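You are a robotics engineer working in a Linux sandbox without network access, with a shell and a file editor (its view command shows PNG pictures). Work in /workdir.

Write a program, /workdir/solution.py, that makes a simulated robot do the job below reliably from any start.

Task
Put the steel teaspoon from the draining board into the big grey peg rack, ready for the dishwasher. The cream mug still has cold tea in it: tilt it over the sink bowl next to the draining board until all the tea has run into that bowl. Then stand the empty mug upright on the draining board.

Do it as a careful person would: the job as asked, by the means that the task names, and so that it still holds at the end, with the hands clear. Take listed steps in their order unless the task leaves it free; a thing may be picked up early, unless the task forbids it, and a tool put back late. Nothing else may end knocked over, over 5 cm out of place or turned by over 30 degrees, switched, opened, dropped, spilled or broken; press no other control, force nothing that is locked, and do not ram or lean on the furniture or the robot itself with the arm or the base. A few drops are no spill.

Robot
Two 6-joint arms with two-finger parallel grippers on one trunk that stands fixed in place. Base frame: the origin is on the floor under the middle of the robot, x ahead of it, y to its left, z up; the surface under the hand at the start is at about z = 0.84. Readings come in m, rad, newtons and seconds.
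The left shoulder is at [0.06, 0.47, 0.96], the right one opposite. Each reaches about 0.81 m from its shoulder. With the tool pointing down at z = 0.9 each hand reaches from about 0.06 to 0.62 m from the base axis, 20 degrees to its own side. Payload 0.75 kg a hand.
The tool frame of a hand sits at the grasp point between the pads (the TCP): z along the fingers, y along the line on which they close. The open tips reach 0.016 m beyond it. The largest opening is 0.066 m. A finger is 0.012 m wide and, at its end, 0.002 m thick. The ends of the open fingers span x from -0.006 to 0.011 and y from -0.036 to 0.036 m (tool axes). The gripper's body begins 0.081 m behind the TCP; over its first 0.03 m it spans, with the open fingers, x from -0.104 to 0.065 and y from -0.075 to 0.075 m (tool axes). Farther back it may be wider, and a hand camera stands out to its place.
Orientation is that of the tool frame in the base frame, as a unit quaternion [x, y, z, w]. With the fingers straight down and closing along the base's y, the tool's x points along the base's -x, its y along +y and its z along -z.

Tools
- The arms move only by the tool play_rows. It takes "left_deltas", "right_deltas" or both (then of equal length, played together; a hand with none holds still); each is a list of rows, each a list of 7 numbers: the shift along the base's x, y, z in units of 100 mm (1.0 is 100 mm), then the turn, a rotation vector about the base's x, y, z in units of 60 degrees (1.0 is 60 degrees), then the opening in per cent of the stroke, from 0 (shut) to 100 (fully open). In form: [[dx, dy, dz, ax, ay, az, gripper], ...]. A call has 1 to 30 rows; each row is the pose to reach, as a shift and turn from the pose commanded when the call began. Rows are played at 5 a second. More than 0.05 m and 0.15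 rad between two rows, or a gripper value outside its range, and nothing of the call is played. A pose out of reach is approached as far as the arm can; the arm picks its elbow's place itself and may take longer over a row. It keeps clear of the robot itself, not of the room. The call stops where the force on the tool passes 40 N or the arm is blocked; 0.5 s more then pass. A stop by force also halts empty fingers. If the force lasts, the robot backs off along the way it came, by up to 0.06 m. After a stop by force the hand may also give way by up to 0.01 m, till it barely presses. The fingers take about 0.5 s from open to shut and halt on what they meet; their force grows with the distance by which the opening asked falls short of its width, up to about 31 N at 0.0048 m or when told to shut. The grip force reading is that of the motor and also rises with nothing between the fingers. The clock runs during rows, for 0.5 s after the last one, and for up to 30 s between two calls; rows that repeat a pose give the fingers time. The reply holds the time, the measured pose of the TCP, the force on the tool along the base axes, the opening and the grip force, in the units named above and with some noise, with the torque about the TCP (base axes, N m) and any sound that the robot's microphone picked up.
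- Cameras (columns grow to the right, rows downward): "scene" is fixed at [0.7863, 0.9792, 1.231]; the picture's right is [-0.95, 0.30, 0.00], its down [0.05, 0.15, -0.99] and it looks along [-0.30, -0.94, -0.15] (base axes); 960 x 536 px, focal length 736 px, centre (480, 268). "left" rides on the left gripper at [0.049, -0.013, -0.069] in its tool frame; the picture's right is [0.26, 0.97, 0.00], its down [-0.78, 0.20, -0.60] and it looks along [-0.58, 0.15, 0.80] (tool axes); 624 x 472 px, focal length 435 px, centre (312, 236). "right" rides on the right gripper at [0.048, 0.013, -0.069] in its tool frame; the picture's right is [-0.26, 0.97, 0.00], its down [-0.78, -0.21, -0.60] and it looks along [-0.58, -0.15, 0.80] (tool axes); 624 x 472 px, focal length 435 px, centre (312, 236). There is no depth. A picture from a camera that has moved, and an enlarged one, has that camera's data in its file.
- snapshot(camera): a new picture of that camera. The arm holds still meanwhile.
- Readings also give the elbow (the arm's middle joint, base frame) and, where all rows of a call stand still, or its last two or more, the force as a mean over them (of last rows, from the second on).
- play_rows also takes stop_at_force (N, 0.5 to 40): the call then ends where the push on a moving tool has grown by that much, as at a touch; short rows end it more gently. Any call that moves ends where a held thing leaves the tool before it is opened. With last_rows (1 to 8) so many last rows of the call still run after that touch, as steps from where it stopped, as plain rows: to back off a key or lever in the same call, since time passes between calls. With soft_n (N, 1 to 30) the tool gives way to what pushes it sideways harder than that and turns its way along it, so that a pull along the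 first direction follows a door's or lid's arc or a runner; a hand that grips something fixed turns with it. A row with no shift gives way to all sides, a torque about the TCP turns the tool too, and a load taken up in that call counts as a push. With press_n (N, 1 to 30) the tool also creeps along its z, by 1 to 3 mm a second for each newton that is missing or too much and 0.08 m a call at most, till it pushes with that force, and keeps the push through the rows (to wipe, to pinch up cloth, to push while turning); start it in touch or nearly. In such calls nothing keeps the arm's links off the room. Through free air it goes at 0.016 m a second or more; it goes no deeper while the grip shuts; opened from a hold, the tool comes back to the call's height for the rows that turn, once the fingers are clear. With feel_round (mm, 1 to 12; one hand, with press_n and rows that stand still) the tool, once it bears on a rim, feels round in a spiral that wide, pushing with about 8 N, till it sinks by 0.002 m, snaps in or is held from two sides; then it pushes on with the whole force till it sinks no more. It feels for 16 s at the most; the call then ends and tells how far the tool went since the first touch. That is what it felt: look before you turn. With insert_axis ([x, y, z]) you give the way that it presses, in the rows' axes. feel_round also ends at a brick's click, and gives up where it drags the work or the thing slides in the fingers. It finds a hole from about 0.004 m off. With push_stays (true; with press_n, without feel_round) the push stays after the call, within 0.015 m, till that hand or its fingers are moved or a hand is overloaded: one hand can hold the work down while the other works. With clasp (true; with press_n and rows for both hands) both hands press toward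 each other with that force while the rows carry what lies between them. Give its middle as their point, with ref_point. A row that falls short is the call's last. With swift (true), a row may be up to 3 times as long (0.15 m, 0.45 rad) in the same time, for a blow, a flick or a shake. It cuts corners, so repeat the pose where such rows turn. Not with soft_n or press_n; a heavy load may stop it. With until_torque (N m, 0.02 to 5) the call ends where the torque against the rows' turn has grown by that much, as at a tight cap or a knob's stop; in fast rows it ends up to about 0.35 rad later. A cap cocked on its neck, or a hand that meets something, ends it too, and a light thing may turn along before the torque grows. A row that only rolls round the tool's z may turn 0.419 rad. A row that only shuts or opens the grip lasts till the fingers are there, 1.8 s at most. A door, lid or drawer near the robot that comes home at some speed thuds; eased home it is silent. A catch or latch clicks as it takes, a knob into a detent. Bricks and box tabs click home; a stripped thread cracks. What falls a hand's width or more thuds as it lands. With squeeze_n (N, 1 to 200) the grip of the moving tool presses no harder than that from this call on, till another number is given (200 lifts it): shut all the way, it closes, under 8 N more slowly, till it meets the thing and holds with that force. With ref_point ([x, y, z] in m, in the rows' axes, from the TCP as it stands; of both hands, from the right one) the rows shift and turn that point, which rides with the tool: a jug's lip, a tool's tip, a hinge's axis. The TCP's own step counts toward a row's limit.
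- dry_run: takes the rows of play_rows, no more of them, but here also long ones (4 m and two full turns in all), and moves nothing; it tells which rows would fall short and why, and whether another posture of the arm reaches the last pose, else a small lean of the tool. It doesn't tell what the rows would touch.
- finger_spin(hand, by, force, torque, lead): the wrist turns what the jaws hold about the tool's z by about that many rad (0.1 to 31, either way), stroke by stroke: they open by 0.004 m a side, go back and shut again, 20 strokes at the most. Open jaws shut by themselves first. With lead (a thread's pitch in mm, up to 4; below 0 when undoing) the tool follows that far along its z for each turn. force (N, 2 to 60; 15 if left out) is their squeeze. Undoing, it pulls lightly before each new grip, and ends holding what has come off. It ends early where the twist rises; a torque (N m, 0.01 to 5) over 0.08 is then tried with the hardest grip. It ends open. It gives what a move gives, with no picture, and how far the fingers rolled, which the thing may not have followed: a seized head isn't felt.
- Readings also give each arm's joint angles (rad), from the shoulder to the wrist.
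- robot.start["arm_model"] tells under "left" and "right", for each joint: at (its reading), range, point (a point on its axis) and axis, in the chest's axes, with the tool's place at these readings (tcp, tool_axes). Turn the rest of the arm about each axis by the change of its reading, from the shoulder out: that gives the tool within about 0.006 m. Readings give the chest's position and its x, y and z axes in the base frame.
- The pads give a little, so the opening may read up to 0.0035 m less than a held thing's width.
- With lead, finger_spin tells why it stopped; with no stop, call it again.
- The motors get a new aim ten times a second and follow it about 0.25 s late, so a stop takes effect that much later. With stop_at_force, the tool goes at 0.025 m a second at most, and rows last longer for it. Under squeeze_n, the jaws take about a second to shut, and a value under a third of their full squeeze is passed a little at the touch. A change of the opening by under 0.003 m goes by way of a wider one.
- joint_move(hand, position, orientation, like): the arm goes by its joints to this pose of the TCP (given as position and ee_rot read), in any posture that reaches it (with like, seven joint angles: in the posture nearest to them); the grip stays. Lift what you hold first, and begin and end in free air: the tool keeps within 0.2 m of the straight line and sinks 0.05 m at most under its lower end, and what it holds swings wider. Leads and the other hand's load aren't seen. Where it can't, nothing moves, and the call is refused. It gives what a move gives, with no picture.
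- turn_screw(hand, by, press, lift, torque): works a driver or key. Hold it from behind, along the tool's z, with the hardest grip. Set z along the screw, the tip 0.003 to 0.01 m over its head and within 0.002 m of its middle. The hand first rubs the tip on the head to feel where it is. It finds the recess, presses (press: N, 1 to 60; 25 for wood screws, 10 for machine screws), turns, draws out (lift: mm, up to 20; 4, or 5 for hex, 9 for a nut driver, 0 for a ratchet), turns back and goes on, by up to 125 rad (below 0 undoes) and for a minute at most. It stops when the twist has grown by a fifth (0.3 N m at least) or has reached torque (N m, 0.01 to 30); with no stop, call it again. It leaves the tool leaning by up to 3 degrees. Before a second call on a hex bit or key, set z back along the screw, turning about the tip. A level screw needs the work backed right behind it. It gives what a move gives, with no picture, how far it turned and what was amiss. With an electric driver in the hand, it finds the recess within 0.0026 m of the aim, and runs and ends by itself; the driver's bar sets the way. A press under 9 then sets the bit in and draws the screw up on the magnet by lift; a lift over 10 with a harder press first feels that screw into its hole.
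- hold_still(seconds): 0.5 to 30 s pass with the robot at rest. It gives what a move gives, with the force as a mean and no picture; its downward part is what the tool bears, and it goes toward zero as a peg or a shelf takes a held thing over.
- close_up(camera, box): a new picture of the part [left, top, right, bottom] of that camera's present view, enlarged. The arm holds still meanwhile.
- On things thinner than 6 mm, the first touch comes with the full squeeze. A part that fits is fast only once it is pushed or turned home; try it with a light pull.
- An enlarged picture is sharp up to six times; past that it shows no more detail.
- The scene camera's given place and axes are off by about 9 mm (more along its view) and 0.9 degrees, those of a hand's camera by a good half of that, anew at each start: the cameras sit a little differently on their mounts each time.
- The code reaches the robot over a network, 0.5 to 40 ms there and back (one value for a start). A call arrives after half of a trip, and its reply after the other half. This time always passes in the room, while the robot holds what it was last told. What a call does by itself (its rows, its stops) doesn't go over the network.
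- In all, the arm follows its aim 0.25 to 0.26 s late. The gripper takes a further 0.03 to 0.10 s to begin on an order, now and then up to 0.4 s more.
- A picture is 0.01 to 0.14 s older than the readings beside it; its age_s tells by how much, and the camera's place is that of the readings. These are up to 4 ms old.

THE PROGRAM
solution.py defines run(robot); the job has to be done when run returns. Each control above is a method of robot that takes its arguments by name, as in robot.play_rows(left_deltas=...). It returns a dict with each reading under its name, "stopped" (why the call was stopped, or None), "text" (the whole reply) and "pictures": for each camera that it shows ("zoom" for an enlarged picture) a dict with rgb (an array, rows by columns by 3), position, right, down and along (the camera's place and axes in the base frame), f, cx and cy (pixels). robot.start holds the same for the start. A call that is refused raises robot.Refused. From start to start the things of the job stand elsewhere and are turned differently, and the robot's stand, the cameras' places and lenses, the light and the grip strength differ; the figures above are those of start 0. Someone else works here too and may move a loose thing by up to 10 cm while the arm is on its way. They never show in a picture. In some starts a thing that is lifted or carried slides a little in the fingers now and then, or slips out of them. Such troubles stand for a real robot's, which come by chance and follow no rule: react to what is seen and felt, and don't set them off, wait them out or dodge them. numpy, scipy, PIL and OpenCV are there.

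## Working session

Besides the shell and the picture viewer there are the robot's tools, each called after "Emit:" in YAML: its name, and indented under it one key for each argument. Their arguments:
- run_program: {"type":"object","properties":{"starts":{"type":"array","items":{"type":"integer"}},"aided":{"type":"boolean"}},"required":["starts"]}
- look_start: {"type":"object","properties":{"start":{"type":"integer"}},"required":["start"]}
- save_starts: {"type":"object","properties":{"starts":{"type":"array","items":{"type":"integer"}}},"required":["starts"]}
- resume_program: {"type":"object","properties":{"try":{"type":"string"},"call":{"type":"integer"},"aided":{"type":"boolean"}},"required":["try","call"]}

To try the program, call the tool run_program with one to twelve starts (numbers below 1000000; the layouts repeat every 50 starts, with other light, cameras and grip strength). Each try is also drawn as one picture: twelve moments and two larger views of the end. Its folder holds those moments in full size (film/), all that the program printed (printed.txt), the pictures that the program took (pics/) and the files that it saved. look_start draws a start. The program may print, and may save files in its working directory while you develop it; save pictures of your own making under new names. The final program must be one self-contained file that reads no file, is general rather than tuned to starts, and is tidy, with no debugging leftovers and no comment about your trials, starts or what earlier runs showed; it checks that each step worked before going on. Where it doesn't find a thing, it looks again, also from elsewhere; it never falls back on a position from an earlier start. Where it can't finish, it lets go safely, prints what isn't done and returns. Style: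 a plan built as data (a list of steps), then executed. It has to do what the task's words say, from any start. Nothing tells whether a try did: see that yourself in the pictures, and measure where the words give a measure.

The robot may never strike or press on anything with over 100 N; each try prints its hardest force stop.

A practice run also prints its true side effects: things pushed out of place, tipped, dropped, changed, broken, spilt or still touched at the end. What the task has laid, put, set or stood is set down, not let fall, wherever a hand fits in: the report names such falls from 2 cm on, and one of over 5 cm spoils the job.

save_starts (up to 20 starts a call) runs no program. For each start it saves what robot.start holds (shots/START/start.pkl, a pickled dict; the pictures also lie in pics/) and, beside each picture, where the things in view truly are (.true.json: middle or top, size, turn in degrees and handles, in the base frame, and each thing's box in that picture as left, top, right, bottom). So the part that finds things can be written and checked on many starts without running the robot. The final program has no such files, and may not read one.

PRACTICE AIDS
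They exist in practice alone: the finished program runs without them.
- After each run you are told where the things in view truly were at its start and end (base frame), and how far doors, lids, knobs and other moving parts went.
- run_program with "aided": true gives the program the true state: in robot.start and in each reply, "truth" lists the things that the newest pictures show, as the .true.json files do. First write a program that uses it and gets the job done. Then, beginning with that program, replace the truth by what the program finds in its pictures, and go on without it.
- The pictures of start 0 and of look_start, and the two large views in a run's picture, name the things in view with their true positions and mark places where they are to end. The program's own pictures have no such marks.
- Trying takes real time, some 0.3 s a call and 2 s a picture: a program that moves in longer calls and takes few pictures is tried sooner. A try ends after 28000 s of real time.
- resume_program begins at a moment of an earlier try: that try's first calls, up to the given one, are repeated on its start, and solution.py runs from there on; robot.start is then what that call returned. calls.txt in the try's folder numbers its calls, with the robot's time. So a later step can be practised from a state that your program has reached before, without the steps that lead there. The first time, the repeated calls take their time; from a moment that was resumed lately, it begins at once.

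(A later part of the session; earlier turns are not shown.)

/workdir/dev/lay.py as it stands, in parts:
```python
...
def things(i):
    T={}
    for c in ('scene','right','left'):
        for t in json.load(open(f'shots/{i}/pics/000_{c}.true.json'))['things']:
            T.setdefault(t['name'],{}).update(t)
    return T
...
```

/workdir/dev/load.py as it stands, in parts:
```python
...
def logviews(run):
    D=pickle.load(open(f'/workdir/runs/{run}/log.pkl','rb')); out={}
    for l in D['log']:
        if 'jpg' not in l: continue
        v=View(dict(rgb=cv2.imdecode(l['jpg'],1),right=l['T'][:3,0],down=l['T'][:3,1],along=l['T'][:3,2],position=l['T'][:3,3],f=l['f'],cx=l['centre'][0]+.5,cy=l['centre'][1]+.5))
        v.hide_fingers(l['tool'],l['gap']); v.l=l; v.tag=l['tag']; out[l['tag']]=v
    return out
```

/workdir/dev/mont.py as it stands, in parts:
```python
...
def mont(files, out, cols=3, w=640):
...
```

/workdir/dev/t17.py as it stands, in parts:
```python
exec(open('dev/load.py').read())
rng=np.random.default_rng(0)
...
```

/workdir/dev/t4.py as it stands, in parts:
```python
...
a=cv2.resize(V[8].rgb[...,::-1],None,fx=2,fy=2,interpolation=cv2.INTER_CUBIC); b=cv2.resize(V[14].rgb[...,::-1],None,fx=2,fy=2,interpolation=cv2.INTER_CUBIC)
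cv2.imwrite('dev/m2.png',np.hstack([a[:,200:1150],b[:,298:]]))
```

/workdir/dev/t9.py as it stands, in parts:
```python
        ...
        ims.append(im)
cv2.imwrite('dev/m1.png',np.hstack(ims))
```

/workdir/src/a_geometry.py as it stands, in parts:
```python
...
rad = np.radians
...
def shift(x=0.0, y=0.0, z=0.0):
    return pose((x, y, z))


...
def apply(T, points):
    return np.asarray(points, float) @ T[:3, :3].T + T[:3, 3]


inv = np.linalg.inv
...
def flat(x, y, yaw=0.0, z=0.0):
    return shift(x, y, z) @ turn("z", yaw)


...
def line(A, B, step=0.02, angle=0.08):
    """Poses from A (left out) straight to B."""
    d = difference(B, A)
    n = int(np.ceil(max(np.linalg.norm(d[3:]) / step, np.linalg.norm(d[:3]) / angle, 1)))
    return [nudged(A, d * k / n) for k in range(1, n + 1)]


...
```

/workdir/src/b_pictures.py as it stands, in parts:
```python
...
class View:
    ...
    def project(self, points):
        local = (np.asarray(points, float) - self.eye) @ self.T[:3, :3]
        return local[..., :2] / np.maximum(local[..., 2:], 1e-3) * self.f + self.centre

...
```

```bash
cd /workdir; cat > dev/t18.py <<'EOF'
exec(open('dev/load.py').read())
ims=[]
for s in sys.argv[1].split(','):
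    V=logviews(f'009_start{s}')
    for k in sys.argv[2].split(','):
        v=V[k]; im=v.rgb[...,::-1].copy()
        for p in apply(v.l['spoon'],[(-.07,0,.845),(.07,0,.85)]): cv2.circle(im,tuple(v.project(p).round().astype(int)),3,(0,0,255),1)
        a=np.linspace(0,6.28,24)
        for p in apply(v.l['mug'],np.c_[.039*np.cos(a),.039*np.sin(a),a*0+.935]): cv2.circle(im,tuple(v.project(p).round().astype(int)),1,(255,0,0),-1)
        cv2.putText(im,f'{s} {k}',(4,18),0,0.7,(0,255,255),2); ims.append(im)
mont(ims,'dev/m1.png',len(sys.argv[2].split(',')),int(sys.argv[3]))
EOF
python3 dev/t18.py 1,3,5,7 A,B,C,S1 470
```

```text
(no output)
```

View /workdir/dev/m1.png

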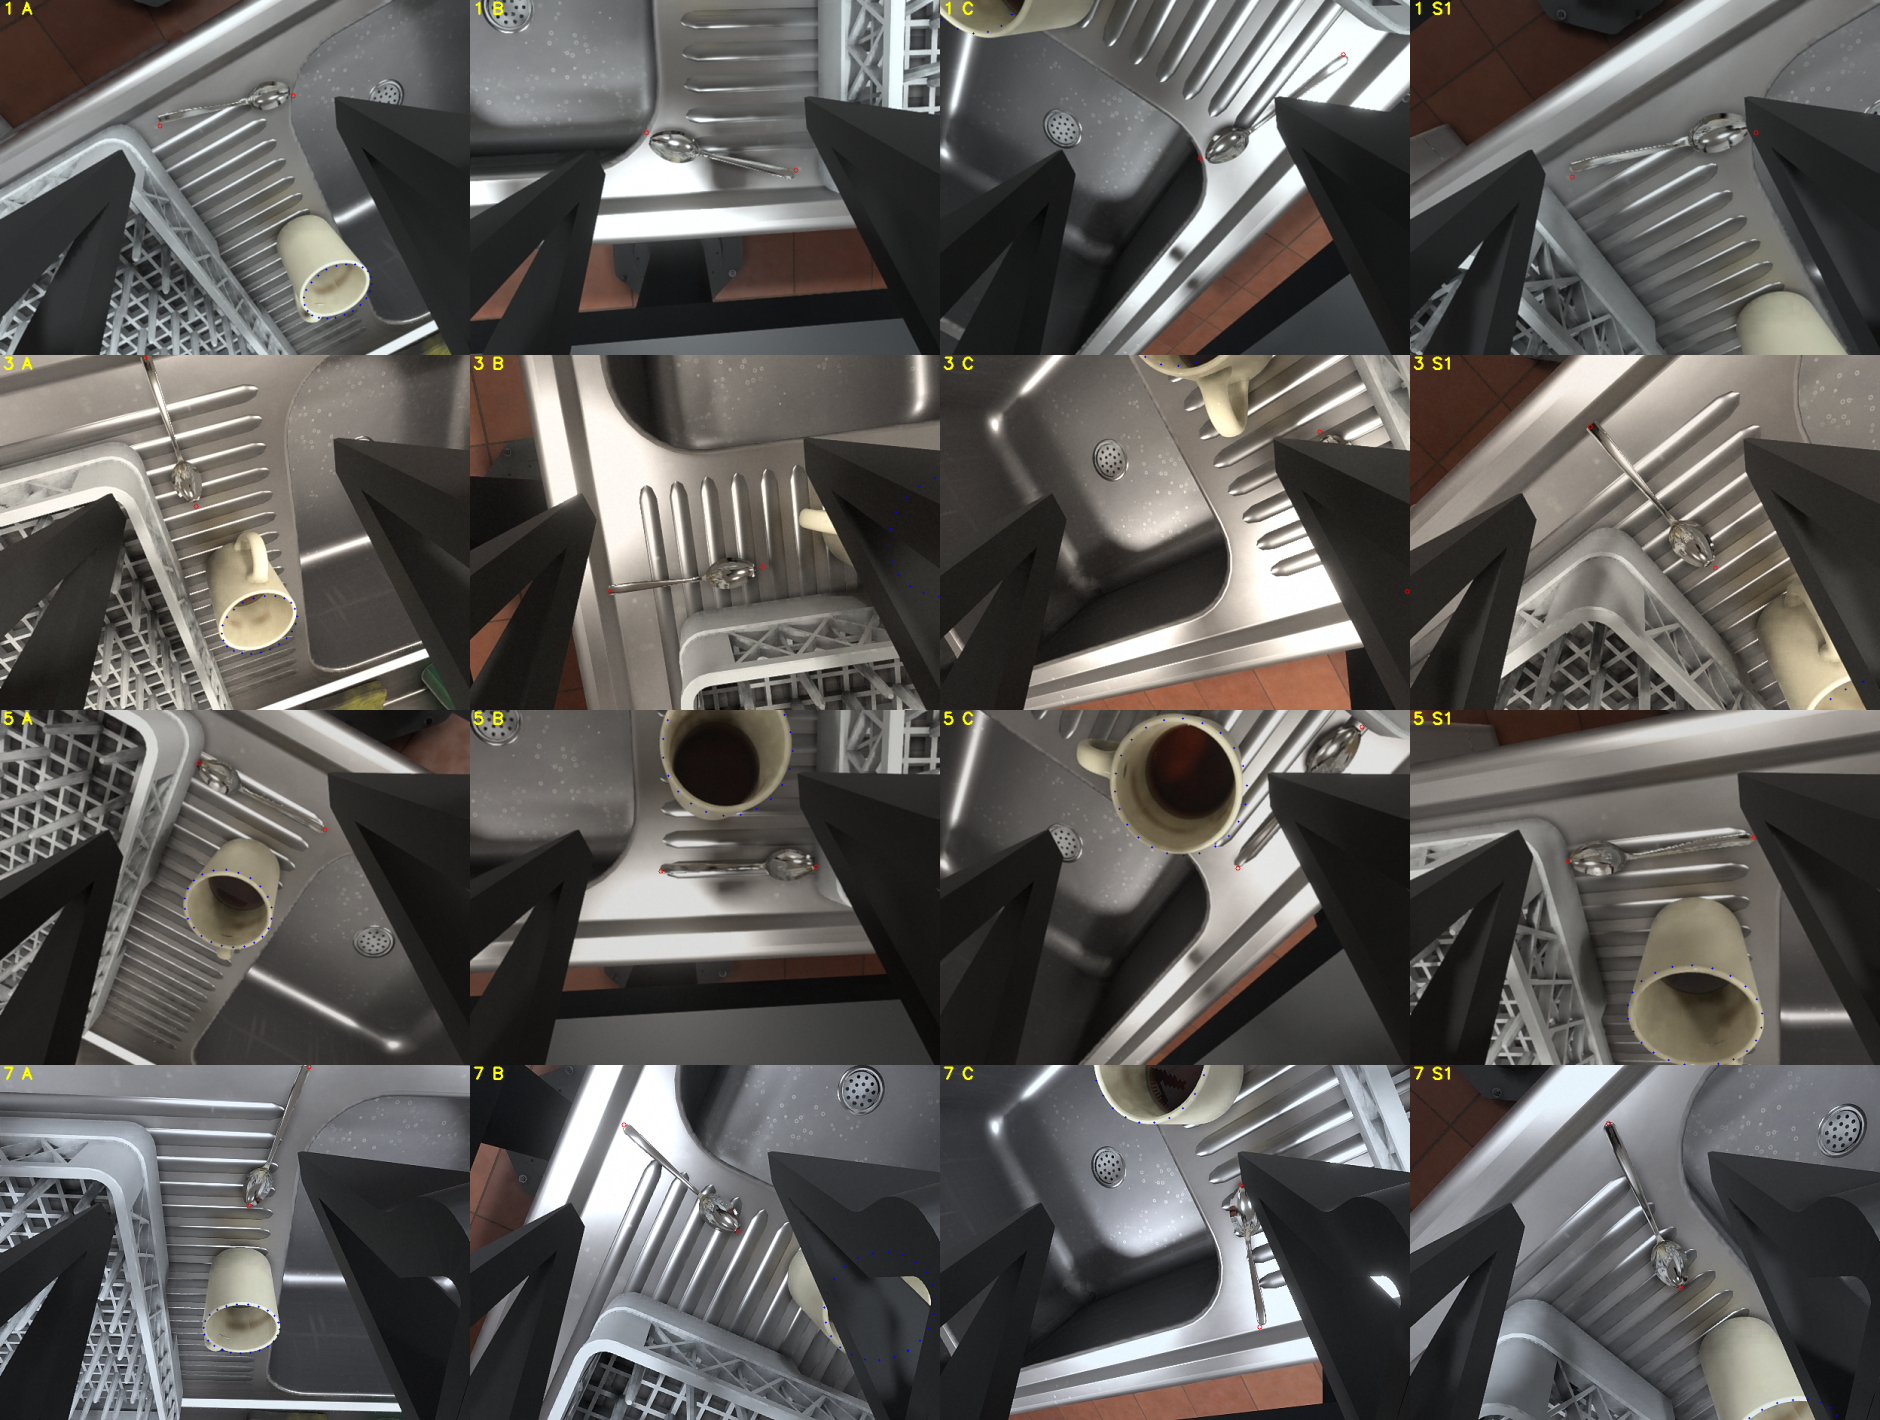

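```bash
cd /workdir; cat >> dev/load.py <<'EOF'
def truth_for(s,rack):
    t=things(s); r=t['grey peg rack']; y=(r['yaw']+45)%90-45; C=rack@inv(flat(*r['top'][:2],rad(y)))
    return dict(spoon=C@flat(*t['teaspoon']['centre'][:2],rad(t['teaspoon']['yaw'])),mug=C@flat(*t['tea-stained mug']['centre'][:2],rad(t['tea-stained mug']['yaw']))@shift(x=-0.019),sink=C@flat(*t['right sink bowl']['centre'][:2]))
def dataset(runs):
    out={}
    for run in runs:
        s=int(run.split('start')[1]); V=logviews(run); rack=next(iter(V.values())).l['rack']; out[s]=(V,rack,truth_for(s,rack))
    return out
R9=[f'009_start{s}' for s in (0,1,2,3,4,5,6,7,9,13,16,34)]
def plan_(v,F,z,x0,x1,y0,y1,res):
    Y,X=np.meshgrid(np.arange(y1,y0,-res),np.arange(x0,x1,res),indexing='ij')
    uv=v.project(apply(F,np.stack([X,Y,np.full_like(X,z)],-1))).astype(np.float32)
    return cv2.remap(v.rgb[...,::-1].copy(),uv,None,cv2.INTER_CUBIC)
EOF
cat > dev/t19.py <<'EOF'
exec(open('dev/load.py').read())
D=dataset([R9[i] for i in (0,1,4,8)]); ims=[]
for s,(V,rack,t) in D.items():
    for k in ('S1','S2','S3'):
        v=V[k]; im=plan_(v,t['spoon'],0.848,-0.08,0.08,-0.025,0.025,0.00025)
        for x in range(-70,71,10): cv2.line(im,(320+4*x,0),(320+4*x,8),(0,255,255))
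        for y in range(-20,21,10): cv2.line(im,(0,100+4*y),(8,100+4*y),(0,255,255))
        e=apply(inv(t['spoon']),v.eye); cv2.putText(im,f'{s} {k} eye {e[0]:.2f} {e[1]:.2f} {e[2]-.848:.2f}',(14,190),0,0.5,(0,255,255),1); ims.append(im)
mont(ims,'dev/m1.png',3,640)
ims=[]
for s,(V,rack,t) in list(D.items())[:3]:
    for k in ('A','B','C'):
        im=plan_(V[k],t['sink'],0.838,-0.34,-0.02,-0.36,-0.10,0.0005)
        for x in range(0,640,40): cv2.line(im,(x,0),(x,8),(0,255,255)); cv2.line(im,(0,x),(8,x),(0,255,255))
        ims.append(im)
mont(ims,'dev/m2.png',3,640)
EOF
python3 dev/t19.py
```

```text
(no output)
```

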